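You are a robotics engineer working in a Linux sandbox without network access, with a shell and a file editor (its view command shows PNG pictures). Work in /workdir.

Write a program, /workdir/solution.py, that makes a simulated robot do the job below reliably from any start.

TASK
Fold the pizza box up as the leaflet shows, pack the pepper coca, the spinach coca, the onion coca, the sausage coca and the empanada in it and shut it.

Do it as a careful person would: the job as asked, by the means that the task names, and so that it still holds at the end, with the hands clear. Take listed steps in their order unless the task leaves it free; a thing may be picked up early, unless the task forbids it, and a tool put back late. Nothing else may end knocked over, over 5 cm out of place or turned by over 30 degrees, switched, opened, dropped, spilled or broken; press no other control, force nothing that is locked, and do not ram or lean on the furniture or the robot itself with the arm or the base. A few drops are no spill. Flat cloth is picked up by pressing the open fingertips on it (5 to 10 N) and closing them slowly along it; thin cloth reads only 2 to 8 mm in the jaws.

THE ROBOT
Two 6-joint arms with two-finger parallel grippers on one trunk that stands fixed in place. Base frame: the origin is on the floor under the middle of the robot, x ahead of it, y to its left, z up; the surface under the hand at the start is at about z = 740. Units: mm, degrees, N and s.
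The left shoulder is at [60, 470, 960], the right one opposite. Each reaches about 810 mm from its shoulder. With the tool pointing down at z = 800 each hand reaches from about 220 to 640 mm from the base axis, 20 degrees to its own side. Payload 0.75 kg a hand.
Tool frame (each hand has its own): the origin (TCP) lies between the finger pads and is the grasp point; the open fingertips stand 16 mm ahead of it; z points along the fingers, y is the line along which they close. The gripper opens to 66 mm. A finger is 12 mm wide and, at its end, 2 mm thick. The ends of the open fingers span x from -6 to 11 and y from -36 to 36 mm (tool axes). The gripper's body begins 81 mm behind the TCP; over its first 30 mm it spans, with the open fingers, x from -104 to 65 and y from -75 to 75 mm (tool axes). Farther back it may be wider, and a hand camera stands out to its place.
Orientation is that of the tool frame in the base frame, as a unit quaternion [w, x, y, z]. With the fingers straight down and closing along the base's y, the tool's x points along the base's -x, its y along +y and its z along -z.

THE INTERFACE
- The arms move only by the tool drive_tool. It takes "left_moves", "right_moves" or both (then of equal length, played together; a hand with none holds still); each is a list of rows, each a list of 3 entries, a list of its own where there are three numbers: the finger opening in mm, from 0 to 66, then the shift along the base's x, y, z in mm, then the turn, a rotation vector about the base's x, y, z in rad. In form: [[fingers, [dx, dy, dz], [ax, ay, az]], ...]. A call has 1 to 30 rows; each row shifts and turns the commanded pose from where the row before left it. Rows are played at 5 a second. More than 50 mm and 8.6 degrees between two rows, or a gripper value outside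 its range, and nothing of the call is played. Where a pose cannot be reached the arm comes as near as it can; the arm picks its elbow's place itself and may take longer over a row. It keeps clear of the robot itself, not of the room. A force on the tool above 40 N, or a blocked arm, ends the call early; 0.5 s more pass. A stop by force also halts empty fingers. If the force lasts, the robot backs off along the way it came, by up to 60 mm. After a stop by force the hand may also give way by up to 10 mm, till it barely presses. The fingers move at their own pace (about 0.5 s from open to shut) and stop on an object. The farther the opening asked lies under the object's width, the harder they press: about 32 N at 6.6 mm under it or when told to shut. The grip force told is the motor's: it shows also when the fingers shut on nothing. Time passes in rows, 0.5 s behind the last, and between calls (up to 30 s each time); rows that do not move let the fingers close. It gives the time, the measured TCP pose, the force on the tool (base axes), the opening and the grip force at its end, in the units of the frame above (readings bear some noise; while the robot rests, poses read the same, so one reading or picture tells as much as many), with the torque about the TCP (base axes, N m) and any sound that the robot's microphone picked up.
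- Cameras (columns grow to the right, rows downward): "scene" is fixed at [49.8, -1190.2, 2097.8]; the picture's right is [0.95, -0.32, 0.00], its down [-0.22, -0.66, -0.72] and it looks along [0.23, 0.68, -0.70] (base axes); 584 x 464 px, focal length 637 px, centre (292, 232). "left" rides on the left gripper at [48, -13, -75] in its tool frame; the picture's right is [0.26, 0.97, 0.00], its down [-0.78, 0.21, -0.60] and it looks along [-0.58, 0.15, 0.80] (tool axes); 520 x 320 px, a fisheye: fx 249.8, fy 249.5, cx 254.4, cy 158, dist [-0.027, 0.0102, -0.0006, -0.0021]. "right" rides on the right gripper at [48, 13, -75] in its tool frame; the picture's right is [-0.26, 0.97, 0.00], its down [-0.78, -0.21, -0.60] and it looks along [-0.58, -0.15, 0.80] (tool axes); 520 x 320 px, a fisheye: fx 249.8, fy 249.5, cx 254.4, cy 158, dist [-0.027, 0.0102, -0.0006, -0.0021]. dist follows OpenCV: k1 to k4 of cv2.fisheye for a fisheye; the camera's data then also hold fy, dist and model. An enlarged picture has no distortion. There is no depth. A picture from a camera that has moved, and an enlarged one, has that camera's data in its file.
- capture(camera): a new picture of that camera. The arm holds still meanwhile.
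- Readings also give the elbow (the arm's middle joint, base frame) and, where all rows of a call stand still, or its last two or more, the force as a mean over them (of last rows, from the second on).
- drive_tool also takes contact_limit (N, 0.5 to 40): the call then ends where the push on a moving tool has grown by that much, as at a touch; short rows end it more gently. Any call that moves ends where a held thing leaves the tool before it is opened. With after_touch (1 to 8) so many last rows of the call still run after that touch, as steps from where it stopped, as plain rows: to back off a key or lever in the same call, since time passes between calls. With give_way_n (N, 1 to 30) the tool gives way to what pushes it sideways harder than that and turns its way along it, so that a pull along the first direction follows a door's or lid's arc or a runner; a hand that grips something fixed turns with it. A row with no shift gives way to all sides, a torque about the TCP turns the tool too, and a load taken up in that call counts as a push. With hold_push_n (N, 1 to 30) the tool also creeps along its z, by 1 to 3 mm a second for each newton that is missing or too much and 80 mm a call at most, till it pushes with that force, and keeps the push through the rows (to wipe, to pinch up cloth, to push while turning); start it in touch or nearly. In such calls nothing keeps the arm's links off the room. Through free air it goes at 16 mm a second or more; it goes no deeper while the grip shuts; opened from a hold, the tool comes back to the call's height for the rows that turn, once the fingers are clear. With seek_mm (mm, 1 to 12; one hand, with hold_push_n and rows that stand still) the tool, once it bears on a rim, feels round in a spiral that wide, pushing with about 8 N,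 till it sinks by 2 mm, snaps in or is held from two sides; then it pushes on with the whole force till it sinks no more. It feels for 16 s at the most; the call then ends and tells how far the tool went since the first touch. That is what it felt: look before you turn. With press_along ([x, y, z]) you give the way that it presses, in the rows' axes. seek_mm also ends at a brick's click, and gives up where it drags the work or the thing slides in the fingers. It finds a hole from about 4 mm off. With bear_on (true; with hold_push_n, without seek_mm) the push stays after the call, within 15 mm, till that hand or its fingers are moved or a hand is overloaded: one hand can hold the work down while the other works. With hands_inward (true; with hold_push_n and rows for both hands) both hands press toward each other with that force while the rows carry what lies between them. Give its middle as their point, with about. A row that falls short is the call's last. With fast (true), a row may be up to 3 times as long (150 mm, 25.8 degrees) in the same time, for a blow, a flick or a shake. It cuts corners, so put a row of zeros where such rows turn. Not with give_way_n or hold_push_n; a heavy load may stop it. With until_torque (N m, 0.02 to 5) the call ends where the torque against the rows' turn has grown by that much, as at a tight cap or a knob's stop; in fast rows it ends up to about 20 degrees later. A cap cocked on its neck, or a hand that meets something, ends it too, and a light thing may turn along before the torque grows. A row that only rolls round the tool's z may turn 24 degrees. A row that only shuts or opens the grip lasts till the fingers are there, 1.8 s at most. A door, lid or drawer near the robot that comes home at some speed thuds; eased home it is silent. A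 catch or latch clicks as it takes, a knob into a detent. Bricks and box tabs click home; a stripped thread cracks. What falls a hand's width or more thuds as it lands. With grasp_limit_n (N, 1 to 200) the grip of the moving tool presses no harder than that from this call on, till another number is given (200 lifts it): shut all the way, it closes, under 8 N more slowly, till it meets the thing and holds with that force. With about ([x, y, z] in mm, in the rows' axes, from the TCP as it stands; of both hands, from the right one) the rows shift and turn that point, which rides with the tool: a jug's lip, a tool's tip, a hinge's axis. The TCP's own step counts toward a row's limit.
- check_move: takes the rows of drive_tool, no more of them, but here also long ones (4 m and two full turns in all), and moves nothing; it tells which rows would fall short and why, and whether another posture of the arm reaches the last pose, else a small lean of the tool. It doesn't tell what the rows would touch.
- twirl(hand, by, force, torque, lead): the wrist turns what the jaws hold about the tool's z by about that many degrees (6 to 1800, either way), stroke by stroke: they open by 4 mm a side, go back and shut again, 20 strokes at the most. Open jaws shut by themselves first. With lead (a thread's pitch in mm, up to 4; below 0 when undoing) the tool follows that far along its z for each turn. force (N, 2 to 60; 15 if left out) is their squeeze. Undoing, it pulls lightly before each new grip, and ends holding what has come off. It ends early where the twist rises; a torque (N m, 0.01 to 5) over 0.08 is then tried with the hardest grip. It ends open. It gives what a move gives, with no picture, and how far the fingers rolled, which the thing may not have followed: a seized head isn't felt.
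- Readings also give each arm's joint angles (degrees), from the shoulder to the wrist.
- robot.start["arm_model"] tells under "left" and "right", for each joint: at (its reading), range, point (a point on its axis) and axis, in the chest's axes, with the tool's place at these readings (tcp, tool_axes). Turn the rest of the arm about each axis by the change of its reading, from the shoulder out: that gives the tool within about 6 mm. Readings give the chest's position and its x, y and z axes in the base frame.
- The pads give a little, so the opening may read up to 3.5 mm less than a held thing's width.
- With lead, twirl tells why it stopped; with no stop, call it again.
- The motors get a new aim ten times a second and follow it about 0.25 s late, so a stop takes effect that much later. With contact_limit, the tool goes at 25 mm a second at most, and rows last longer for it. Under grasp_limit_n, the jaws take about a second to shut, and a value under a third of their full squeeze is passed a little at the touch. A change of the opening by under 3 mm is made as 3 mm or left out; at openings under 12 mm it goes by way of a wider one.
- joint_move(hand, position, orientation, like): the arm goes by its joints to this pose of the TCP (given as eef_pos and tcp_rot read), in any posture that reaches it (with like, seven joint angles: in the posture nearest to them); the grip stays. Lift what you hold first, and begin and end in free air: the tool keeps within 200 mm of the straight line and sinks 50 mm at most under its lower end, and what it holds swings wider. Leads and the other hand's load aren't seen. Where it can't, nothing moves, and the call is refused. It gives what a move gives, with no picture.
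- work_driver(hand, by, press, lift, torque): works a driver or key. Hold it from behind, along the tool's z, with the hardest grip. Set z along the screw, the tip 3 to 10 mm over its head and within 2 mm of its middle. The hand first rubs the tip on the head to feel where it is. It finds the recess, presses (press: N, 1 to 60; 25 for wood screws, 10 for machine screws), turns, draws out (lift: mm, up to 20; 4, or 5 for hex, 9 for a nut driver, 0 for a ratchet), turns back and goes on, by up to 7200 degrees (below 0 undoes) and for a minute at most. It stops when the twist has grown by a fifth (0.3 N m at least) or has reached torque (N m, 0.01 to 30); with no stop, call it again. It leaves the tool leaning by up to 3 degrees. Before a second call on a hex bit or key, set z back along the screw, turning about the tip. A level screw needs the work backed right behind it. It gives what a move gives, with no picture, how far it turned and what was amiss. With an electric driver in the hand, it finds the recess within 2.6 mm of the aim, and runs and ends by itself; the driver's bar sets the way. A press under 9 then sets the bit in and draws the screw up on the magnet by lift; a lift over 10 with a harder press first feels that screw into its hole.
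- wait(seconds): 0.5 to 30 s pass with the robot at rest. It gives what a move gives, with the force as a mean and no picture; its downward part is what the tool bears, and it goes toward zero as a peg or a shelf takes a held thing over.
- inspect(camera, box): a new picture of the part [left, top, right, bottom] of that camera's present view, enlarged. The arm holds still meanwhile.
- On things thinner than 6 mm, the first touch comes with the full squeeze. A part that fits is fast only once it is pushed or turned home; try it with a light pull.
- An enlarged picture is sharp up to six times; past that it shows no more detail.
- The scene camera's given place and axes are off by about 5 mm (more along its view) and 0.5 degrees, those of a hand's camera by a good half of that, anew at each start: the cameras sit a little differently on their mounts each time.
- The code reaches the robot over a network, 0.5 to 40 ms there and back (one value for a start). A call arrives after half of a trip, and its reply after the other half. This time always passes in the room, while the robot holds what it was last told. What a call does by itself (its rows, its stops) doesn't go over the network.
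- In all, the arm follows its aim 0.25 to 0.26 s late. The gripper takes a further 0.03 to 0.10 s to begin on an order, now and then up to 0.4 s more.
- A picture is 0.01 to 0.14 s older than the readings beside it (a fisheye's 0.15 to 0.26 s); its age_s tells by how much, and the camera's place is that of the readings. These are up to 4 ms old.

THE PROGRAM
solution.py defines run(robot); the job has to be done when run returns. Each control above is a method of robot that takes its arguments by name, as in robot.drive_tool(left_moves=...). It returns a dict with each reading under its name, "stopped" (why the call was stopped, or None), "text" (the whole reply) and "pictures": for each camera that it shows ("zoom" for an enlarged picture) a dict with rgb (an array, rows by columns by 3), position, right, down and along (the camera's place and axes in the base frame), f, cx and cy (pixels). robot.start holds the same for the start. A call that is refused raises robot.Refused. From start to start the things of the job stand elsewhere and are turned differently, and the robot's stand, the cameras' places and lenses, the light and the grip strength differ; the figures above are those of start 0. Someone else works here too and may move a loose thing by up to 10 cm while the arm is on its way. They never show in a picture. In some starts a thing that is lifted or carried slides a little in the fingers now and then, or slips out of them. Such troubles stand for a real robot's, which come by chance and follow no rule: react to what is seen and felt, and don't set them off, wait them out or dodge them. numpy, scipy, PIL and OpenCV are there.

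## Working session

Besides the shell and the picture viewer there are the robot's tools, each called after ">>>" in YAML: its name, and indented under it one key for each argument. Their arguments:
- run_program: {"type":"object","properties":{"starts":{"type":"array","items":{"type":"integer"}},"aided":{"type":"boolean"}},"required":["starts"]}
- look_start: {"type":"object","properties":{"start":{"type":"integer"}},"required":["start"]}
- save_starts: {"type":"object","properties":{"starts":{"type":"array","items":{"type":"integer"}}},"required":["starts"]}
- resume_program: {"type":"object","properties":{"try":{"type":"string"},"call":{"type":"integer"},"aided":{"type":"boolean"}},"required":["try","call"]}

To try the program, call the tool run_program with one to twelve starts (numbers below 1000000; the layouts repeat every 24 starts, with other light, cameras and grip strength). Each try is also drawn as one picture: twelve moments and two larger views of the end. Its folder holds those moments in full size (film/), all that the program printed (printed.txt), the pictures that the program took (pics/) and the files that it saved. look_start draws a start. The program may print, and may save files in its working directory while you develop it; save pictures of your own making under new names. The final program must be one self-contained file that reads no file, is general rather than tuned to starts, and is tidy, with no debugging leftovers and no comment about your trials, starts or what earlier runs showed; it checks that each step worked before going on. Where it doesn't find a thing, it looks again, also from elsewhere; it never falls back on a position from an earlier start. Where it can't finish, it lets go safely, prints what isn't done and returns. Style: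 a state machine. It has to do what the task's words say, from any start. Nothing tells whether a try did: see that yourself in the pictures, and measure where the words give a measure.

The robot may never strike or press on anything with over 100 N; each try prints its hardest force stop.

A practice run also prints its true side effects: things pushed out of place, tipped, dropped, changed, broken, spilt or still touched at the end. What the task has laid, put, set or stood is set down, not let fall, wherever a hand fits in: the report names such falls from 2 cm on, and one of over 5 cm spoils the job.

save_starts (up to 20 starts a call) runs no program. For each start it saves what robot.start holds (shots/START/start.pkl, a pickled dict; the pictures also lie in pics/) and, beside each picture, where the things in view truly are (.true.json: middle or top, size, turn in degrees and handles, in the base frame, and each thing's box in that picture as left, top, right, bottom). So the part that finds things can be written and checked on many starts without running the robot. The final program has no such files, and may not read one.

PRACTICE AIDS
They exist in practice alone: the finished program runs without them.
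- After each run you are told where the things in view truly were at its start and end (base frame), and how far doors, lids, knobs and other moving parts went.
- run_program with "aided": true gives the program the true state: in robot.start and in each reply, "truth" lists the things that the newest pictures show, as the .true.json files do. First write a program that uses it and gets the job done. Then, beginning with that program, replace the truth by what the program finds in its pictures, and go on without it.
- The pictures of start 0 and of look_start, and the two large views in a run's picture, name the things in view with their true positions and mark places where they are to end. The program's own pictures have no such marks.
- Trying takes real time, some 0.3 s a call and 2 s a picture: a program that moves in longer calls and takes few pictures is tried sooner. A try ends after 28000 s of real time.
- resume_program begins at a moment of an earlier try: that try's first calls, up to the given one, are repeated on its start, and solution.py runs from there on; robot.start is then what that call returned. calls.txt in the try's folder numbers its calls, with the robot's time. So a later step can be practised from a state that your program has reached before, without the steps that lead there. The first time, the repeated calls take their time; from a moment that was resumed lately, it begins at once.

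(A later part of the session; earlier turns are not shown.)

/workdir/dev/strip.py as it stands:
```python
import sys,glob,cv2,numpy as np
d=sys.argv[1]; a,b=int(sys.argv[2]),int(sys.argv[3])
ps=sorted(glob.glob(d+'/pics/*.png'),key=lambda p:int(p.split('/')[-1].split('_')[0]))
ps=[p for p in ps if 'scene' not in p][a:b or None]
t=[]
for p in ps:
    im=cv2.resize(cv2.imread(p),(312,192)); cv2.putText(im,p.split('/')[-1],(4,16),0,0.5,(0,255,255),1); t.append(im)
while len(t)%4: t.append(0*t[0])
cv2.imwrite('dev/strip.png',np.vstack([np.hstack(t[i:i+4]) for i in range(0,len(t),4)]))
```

View /workdir/dev/end_094.png

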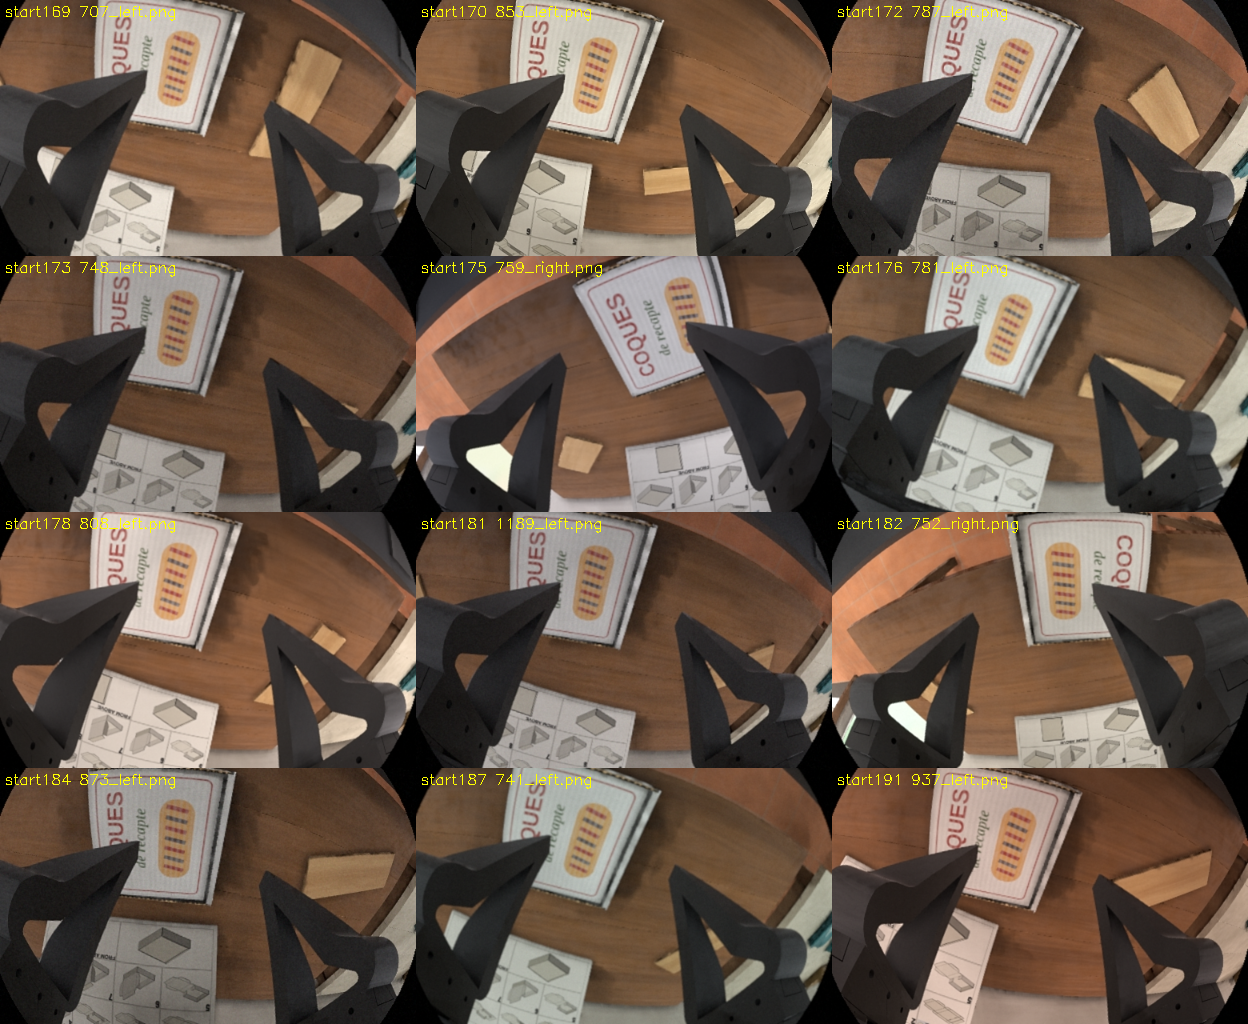

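View /workdir/dev/tray_094.png

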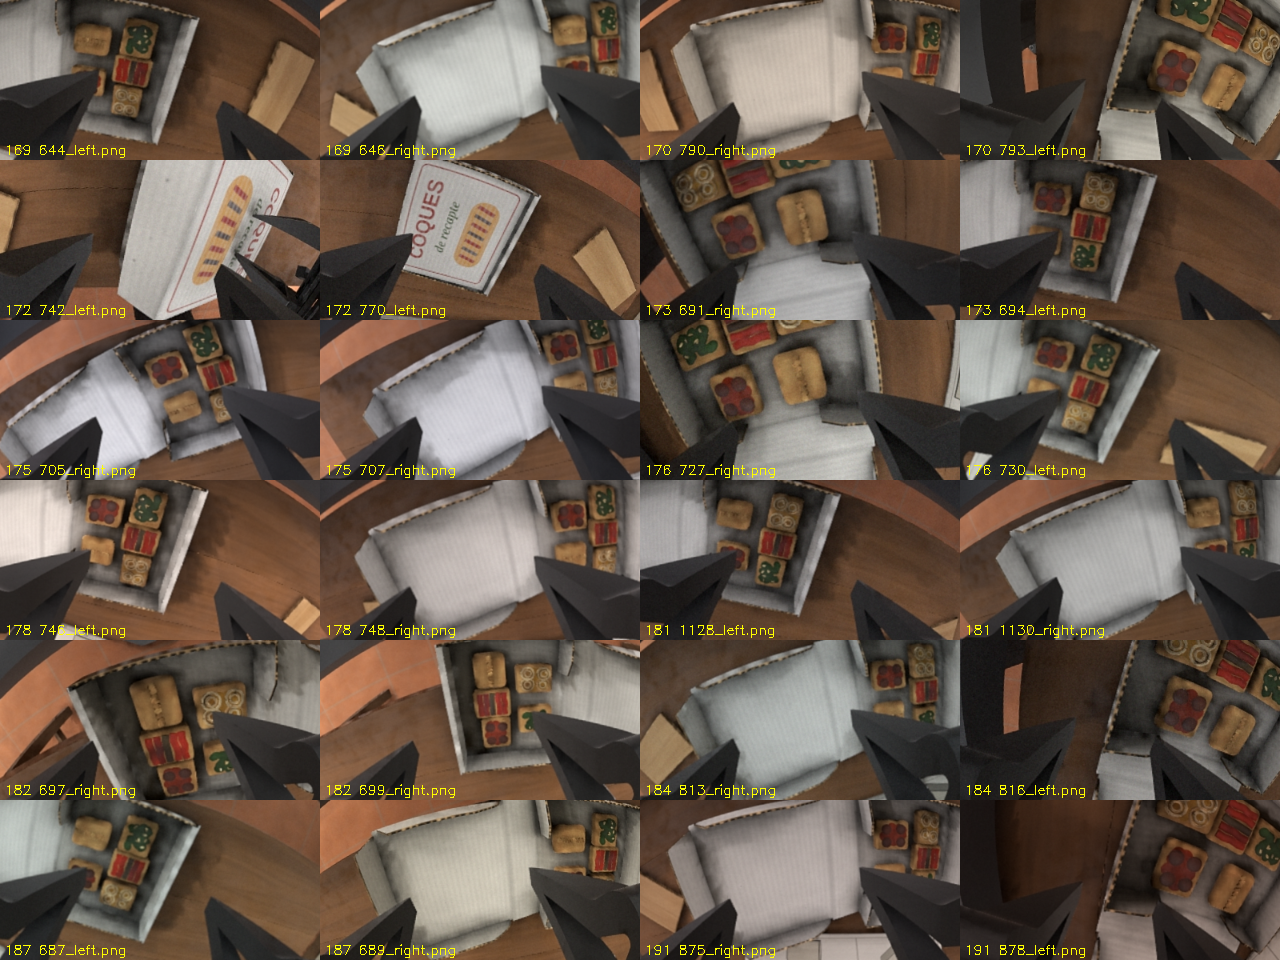

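View /workdir/runs/094_start181/film.png

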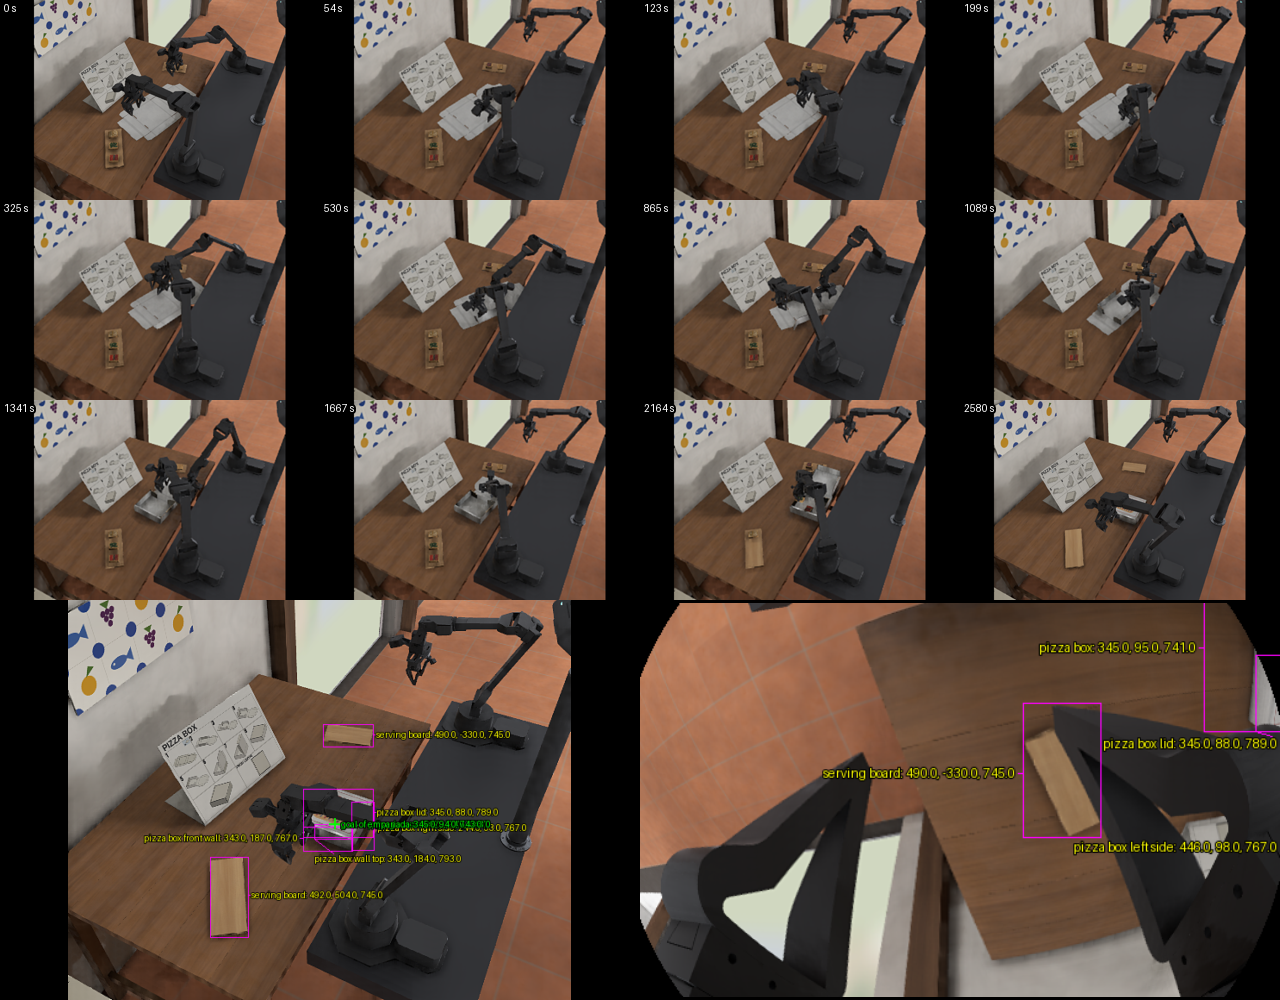

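```bash
cd /workdir; python3 dev/strip.py runs/094_start172 -16 0; cp dev/strip.png dev/strip172.png
python3 - <<'E'
import glob,cv2,numpy as np
d='runs/094_start181'
ps=sorted(glob.glob(d+'/pics/*.png'),key=lambda p:int(p.split('/')[-1].split('_')[0]))
ps=[p for p in ps if 'scene' not in p]
print(len(ps))
ps=ps[10::max(1,len(ps)//40)][:42]
t=[]
for p in ps:
    im=cv2.resize(cv2.imread(p),(234,144)); cv2.putText(im,p.split('/')[-1],(4,140),0,0.45,(0,255,255),1); t.append(im)
while len(t)%6: t.append(0*t[0])
cv2.imwrite('dev/strip181.png',np.vstack([np.hstack(t[i:i+6]) for i in range(0,len(t),6)]))
E
for d in runs/093_* runs/094_*; do echo "$d waits: $(grep -c wait $d/calls.txt) calls $(wc -l < $d/calls.txt)"; done; grep wait runs/094_start181/calls.txt | tr '\n' ';'; echo; grep wait runs/094_start169/calls.txt | tr '\n' ';'; cat src/i_pack.py
```

```text
216
runs/093_start144 waits: 16 calls 753
runs/093_start147 waits: 16 calls 703
runs/093_start150 waits: 14 calls 667
runs/093_start153 waits: 19 calls 762
runs/093_start155 waits: 18 calls 757
runs/093_start156 waits: 17 calls 701
runs/093_start159 waits: 16 calls 718
runs/093_start161 waits: 16 calls 745
runs/093_start162 waits: 19 calls 765
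runs/093_start164 waits: 14 calls 734
runs/093_start165 waits: 14 calls 771
runs/093_start166 waits: 14 calls 742
runs/094_start169 waits: 14 calls 658
runs/094_start170 waits: 14 calls 795
runs/094_start172 waits: 16 calls 731
runs/094_start173 waits: 16 calls 689
runs/094_start175 waits: 18 calls 701
runs/094_start176 waits: 16 calls 725
runs/094_start178 waits: 16 calls 748
runs/094_start181 waits: 19 calls 1121
runs/094_start182 waits: 16 calls 696
runs/094_start184 waits: 14 calls 814
runs/094_start187 waits: 16 calls 687
runs/094_start191 waits: 18 calls 874
261 443.8 s wait;262 474.3 s wait;282 530.2 s wait;283 560.7 s wait;310 638.2 s wait;311 668.7 s wait;337 730.6 s wait;338 761.1 s wait;362 821.4 s wait;363 852.0 s wait;380 922.6 s wait;407 1021.3 s wait;423 1088.8 s wait;450 1182.4 s wait;610 1502.7 s wait;706 1721.2 s wait;738 1815.8 s wait;794 1950.4 s wait;1108 2547.7 s wait;
83 180.7 s wait;84 211.2 s wait;111 289.8 s wait;112 320.4 s wait;136 379.8 s wait;137 410.3 s wait;154 480.8 s wait;181 580.2 s wait;222 705.0 s wait;237 770.1 s wait;380 1049.1 s wait;400 1115.8 s wait;455 1253.5 s wait;645 1642.5 s wait;

# ---------------------------------------------------------------- packing

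class Pack(Skill):
    """Take a food lightly, by its long sides where the arm can, and bring it to a place (u, v, yaw) in the tray.

    It comes down where it has room on all sides, and closes up to its neighbours just above the floor.
    """
    SQUEEZE, ABOVE_BASE = 3.5, 4.0

    def __init__(self, rig, food, place):
        super().__init__(rig)
        self.food, self.others = food, rig.packed_but(food.name)
        self.place = roomiest(place, self.others, SNUG_FLOOR, 6)
        self.landing = roomiest(self.place, self.others, WHOLE_FLOOR, 11)
        self.wary = True
        self.note_surroundings()

    def note_surroundings(self):
        """The tray and the other foods may leave the fingers little room where the food lies."""
        loose = [placed(other.pose, FOOD_POINTS) for other in self.rig.foods.values() if other.name != self.food.name]
        tray = placed(self.rig.box, card_points(self.angles, LID_CHAIN))
        self.loose = cKDTree(np.vstack(loose + [np.zeros(3)]))
        self.is_cramped = length(np.vstack(loose + [tray])[:, :2] - self.food.place[:2]).min() < 50

    @property
    def opening(self):
        return self.span + 8 if self.is_cramped else OPEN

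    def room(self):
        """How far the open fingers stay from the foods that lie round this one."""
        return self.loose.query(np.vstack(hand_parts(self.picking(), self.opening)), distance_upper_bound=15)[0].min()

    def ways(self):
        neighbours = self.others + free_places(self.others + [self.place])
        lying = [placed(planar(place, THICKNESS), FOOD_POINTS) for place in self.others]
        things = cKDTree(np.vstack([card_points(self.angles, ("base",) + LID_CHAIN)] + lying))
        for heading, turned, tipped in product(range(0, 360, 90), range(0, 360, 90), range(-32, 33, 8)):
            self.setup(heading, turned, tipped)
            hands = hand_parts(self.outline()[0], self.span) + hand_parts(self.outline()[1], self.span + 8)
            hands += hand_parts(inverse(self.rig.box) @ self.picking(), self.opening)
            gap = min(things.query(np.vstack(hands), distance_upper_bound=8)[0].min(), self.room() - 6, 8)
            if gap > 3 and clearance(self.place + turned * Z, neighbours) > min(clearance(self.place, neighbours) - 1, 3):
                yield abs(tipped) / 70 + (heading % 180) / 300 + (turned % 180) / 900 + (8 - gap) / 15, heading, turned, tipped

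    def setup(self, heading, turned, tipped):
        self.span = FOOD_SIZE[int(heading % 180 == 0)]
        self.grasp = tip_at(Z * (4 + 5 * abs(sin(tipped))), leaning(turn(Z, heading)[:, 0], tipped))
        self.lying = planar(np.array([self.landing, self.place]) + turned * Z, THICKNESS + self.ABOVE_BASE)

    def picking(self):
        return self.food.pose @ self.grasp

    def outline(self):
        return self.lying @ self.grasp

    @cached_property
    def picks(self):
        """For each way, the pose that takes the food."""
        return np.reshape([self.setup(*settings) or self.picking() for settings in self.table[0]], (-1, 1, 4, 4))

    def ratings(self, arm, boxes):
        clear = self.rig.comfort(arm, pose(45 * Z) @ self.picks) + 0.2
        upright = np.maximum(1 - 1.4 * self.table[1], 0.02)
        return np.minimum(super().ratings(arm, boxes), np.min([arm.ease(self.picks), clear, upright], 0))

    def run(self):
        self.rig.park(self.arm.other)
        self.aim_at_food()
        self.take()
        taken = self.arm.aim
        try:
            self.carry()
            self.lower()
        except Stopped:
            if self.has_food():
                self.put_back(taken)
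            raise
        self.rig.set_down.add(self.food.name)
        self.let_go()

    def aim_at_food(self):
        """Look at the food from ever closer, and stay with it while it has hardly moved."""
        rig, arm, name = self.rig, self.arm, self.food.name
        rig.fly(arm, shifted(self.picking(), 85 * Z + 15 * self.picking()[:3, 0]))
        for closer in (True, False):
            picture = rig.picture(arm)
            camera = self.tracker.camera(picture)
            seen = find_foods(picture, camera, self.food.pose[:3, 3], 140)
            for other in seen.keys() & rig.foods.keys():
                if seen[other].score > SURE or length((seen[other].place - rig.foods[other].place)[:2]) < 25:
                    rig.foods[other] = seen[other]
            found = name in seen and measure_food(picture, camera, seen[name])
            if not found or found.score < LIKELY:
                if closer or self.wary:
                    del rig.foods[name]
                    raise Stopped(f"the {name} is not where it was")
                found = self.food
            level = min(rig.floors(found), key=lambda level: abs(level - found.z - 1))
            moved = found.place - self.food.place
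            moved[2] = wrapped(2 * moved[2]) / 2
            rig.foods[name] = self.food = found._replace(place=self.food.place + moved, z=np.clip(found.z, level - 3, level + 2))
            if length(moved) > (30 if closer else 12):
                raise Stopped(f"the {name} has been moved")
            self.note_surroundings()
            if self.room() < 6:
                raise Stopped(f"the fingers have no room at the {name}")
            arm.glide(Step(shifted(self.picking(), (42 if closer else 24) * Z), OPEN if closer else self.opening), pace=15)

    def has_food(self):
        return -14 < self.arm.width - self.span < 3

    def take(self):
        arm = self.arm
        arm.move(Step(self.picking()), STILL, pace=8)
        self.rig.set_down.discard(self.food.name)
        arm.move(Step(width=0), STILL, STILL, STILL, grasp_limit_n=self.SQUEEZE)
        self.wait_for_fingers()
        if arm.width > self.span + 3:
            # So light a grip stalls if the fingertips bear on the board.
            arm.move(Step(shifted(arm.aim, 3 * Z)), STILL, STILL)
            self.wait_for_fingers()
        if not self.has_food():
            raise Stopped(f"the {self.food.name} is not in the fingers")
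        self.hold_as(self.food)

    def wait_for_fingers(self):
        for _ in range(4):
            width = self.arm.width
            self.arm.move(STILL, STILL)
            if abs(self.arm.width - width) < 0.5:
                break

    def hold_as(self, food):
        """Take in where the food is in the fingers, which centre it and line it up between them."""
        off, closing = (inverse(food.pose) @ self.arm.pose - self.grasp)[:3, 3], self.grasp[:3, 1]
        self.grasp = shifted(self.grasp, off - closing * (off @ closing))

    def held(self):
        """Where the food in the fingers should be now."""
        T = self.arm.pose @ inverse(self.grasp)
        return self.food._replace(place=np.r_[T[:2, 3], bearing(T[1, 0], T[0, 0])], z=T[2, 3])

    def bring_over(self, T, height):
        arm, over = self.arm, shifted(T, height * Z)
        arm.move(*arm.route(over, None, self.rig.safe_height((arm.aim, over)) - 8), pace=25, free=True, laden=True)

    def carry(self):
        """Bring the food low over its place, and look there at it and at the box."""
        rig, arm = self.rig, self.arm
        del rig.foods[self.food.name]
        arm.move(Step(shifted(arm.aim, 10 * Z)), Step(shifted(arm.aim, 45 * Z)), pace=15, laden=True)
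        self.bring_over(rig.box @ self.outline()[0], 68)
        self.tracker.loosen(2.5, 1)
        if not self.look():
            self.bring_over(rig.box @ self.outline()[0], 140)
            self.tracker.loosen(40, 8)
            if not self.look() and self.wary:
                raise Stopped("the box is not where it was")

    def look(self):
        """See how the food sits in the fingers. Tells whether the box was found too."""
        picture = self.rig.picture(self.arm)
        if not self.has_food():
            raise Stopped(f"the {self.food.name} has slipped out")
        seen = measure_food(picture, self.tracker.camera(picture), self.held())
        if seen.score > LIKELY - 0.1:
            self.hold_as(seen._replace(z=min(seen.z, self.held().z)))
        picture.hide(self.tracker.camera(picture), [placed(self.held().pose, FOOD_POINTS)])
        return self.tracker.fit_box(picture)

    def lower(self):
        arm, (landing, placing) = self.arm, self.rig.box @ self.outline()
        self.bring_over(landing, 68)
        arm.move(Step(shifted(landing, 24 * Z)), pace=12, free=True, laden=True)
        arm.move(Step(shifted(landing, 22 * Z)), Step(landing), STILL, pace=7, laden=True)
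        if length(difference(arm.pose, landing)[:3]) > 9:
            raise Stopped(f"the {self.food.name} has not got to its place")
        if length(difference(arm.pose, placing)[:2]) > 2:
            arm.move(Step(placing), STILL, STILL, pace=2, laden=True)

    def put_back(self, taken):
        self.arm.move(Step(shifted(self.arm.aim, 20 * Z), 0), pace=10, laden=True)
        self.bring_over(taken, 45)
        self.arm.move(Step(shifted(taken, 3 * Z)), STILL, pace=7, laden=True)
        self.let_go()

    def let_go(self):
        arm = self.arm
        arm.move(Step(width=self.span + 8), STILL, STILL)
        arm.glide(Step(shifted(arm.aim, 25 * Z)), Step(shifted(arm.aim, 70 * Z)), pace=15)
        arm.glide(Step(shifted(arm.aim, 40 * Z + 20 * arm.aim[:3, 0]), OPEN))
```

View /workdir/dev/strip172.png

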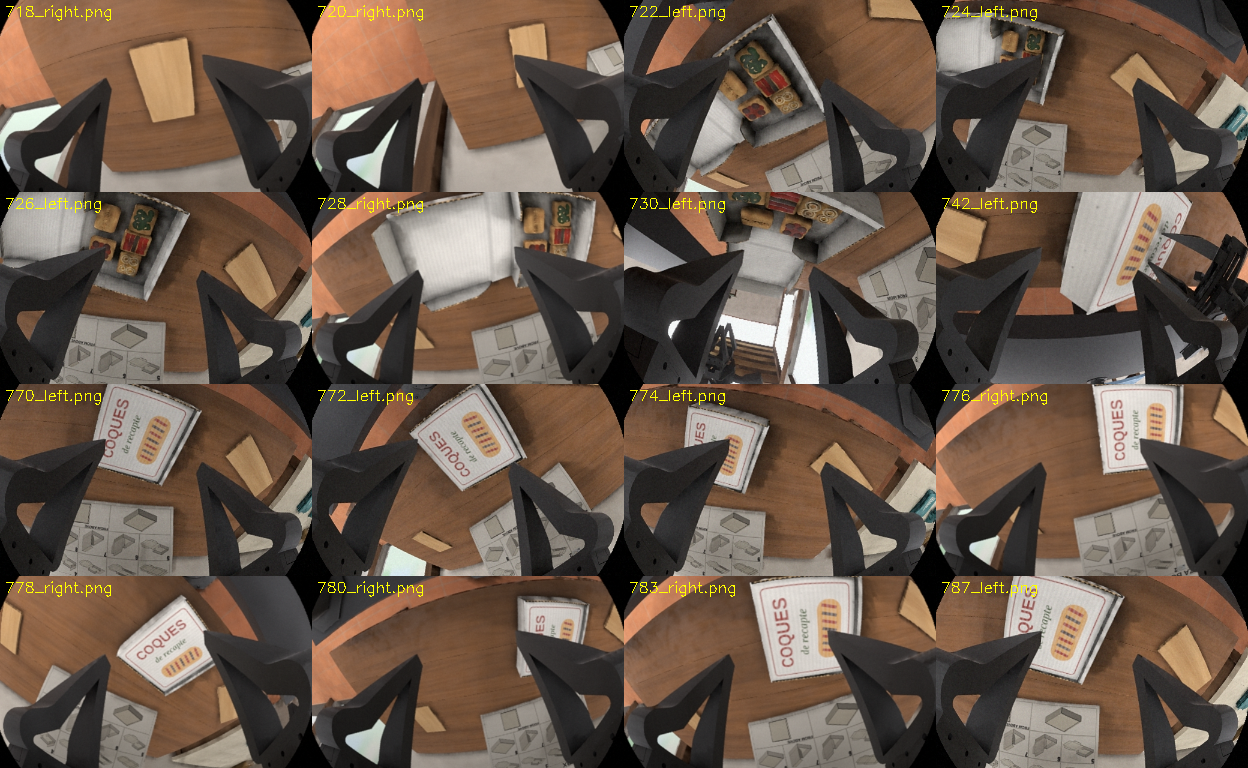

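View /workdir/dev/strip181.png

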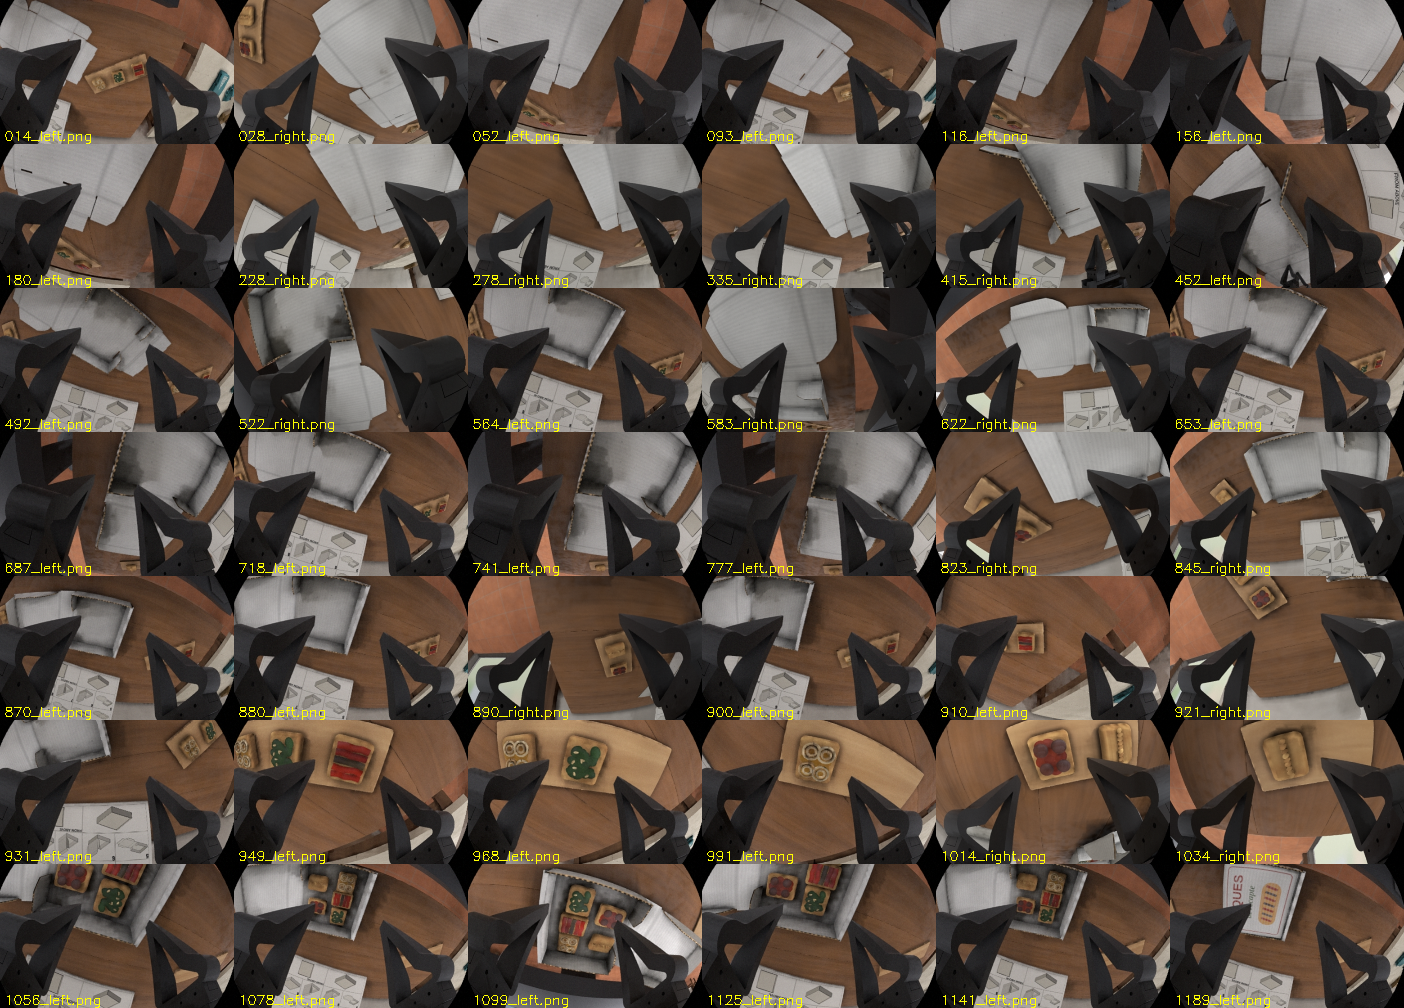

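```bash
cd /workdir; cmp solution.py runs/094_start191/solution.py && cmp solution.py runs/093_start144/solution.py && echo same; grep -n -i "truth\|debug\|pickle\|open(\|TODO\|trial\|start [0-9]" solution.py; grep -n "print(" solution.py
```

```text
same
2668:        todo = [name for name in names if angles[name] < least]
2669:        if not todo:
2671:        name = min(todo, key=lambda name: angles[name] > 7)
2686:        todo = [name for name in FRONT_EARS + BACK_EARS if angles[name] < (78 if name in FRONT_EARS else 89)]
2687:        if not todo:
2689:        name, what = todo[0], f"folding the {todo[0]}"
2552:        print(f"Not done: {', '.join(list(self.STAGES.values())[list(self.STAGES).index(self.stage):])} ({self.trouble}).")
```

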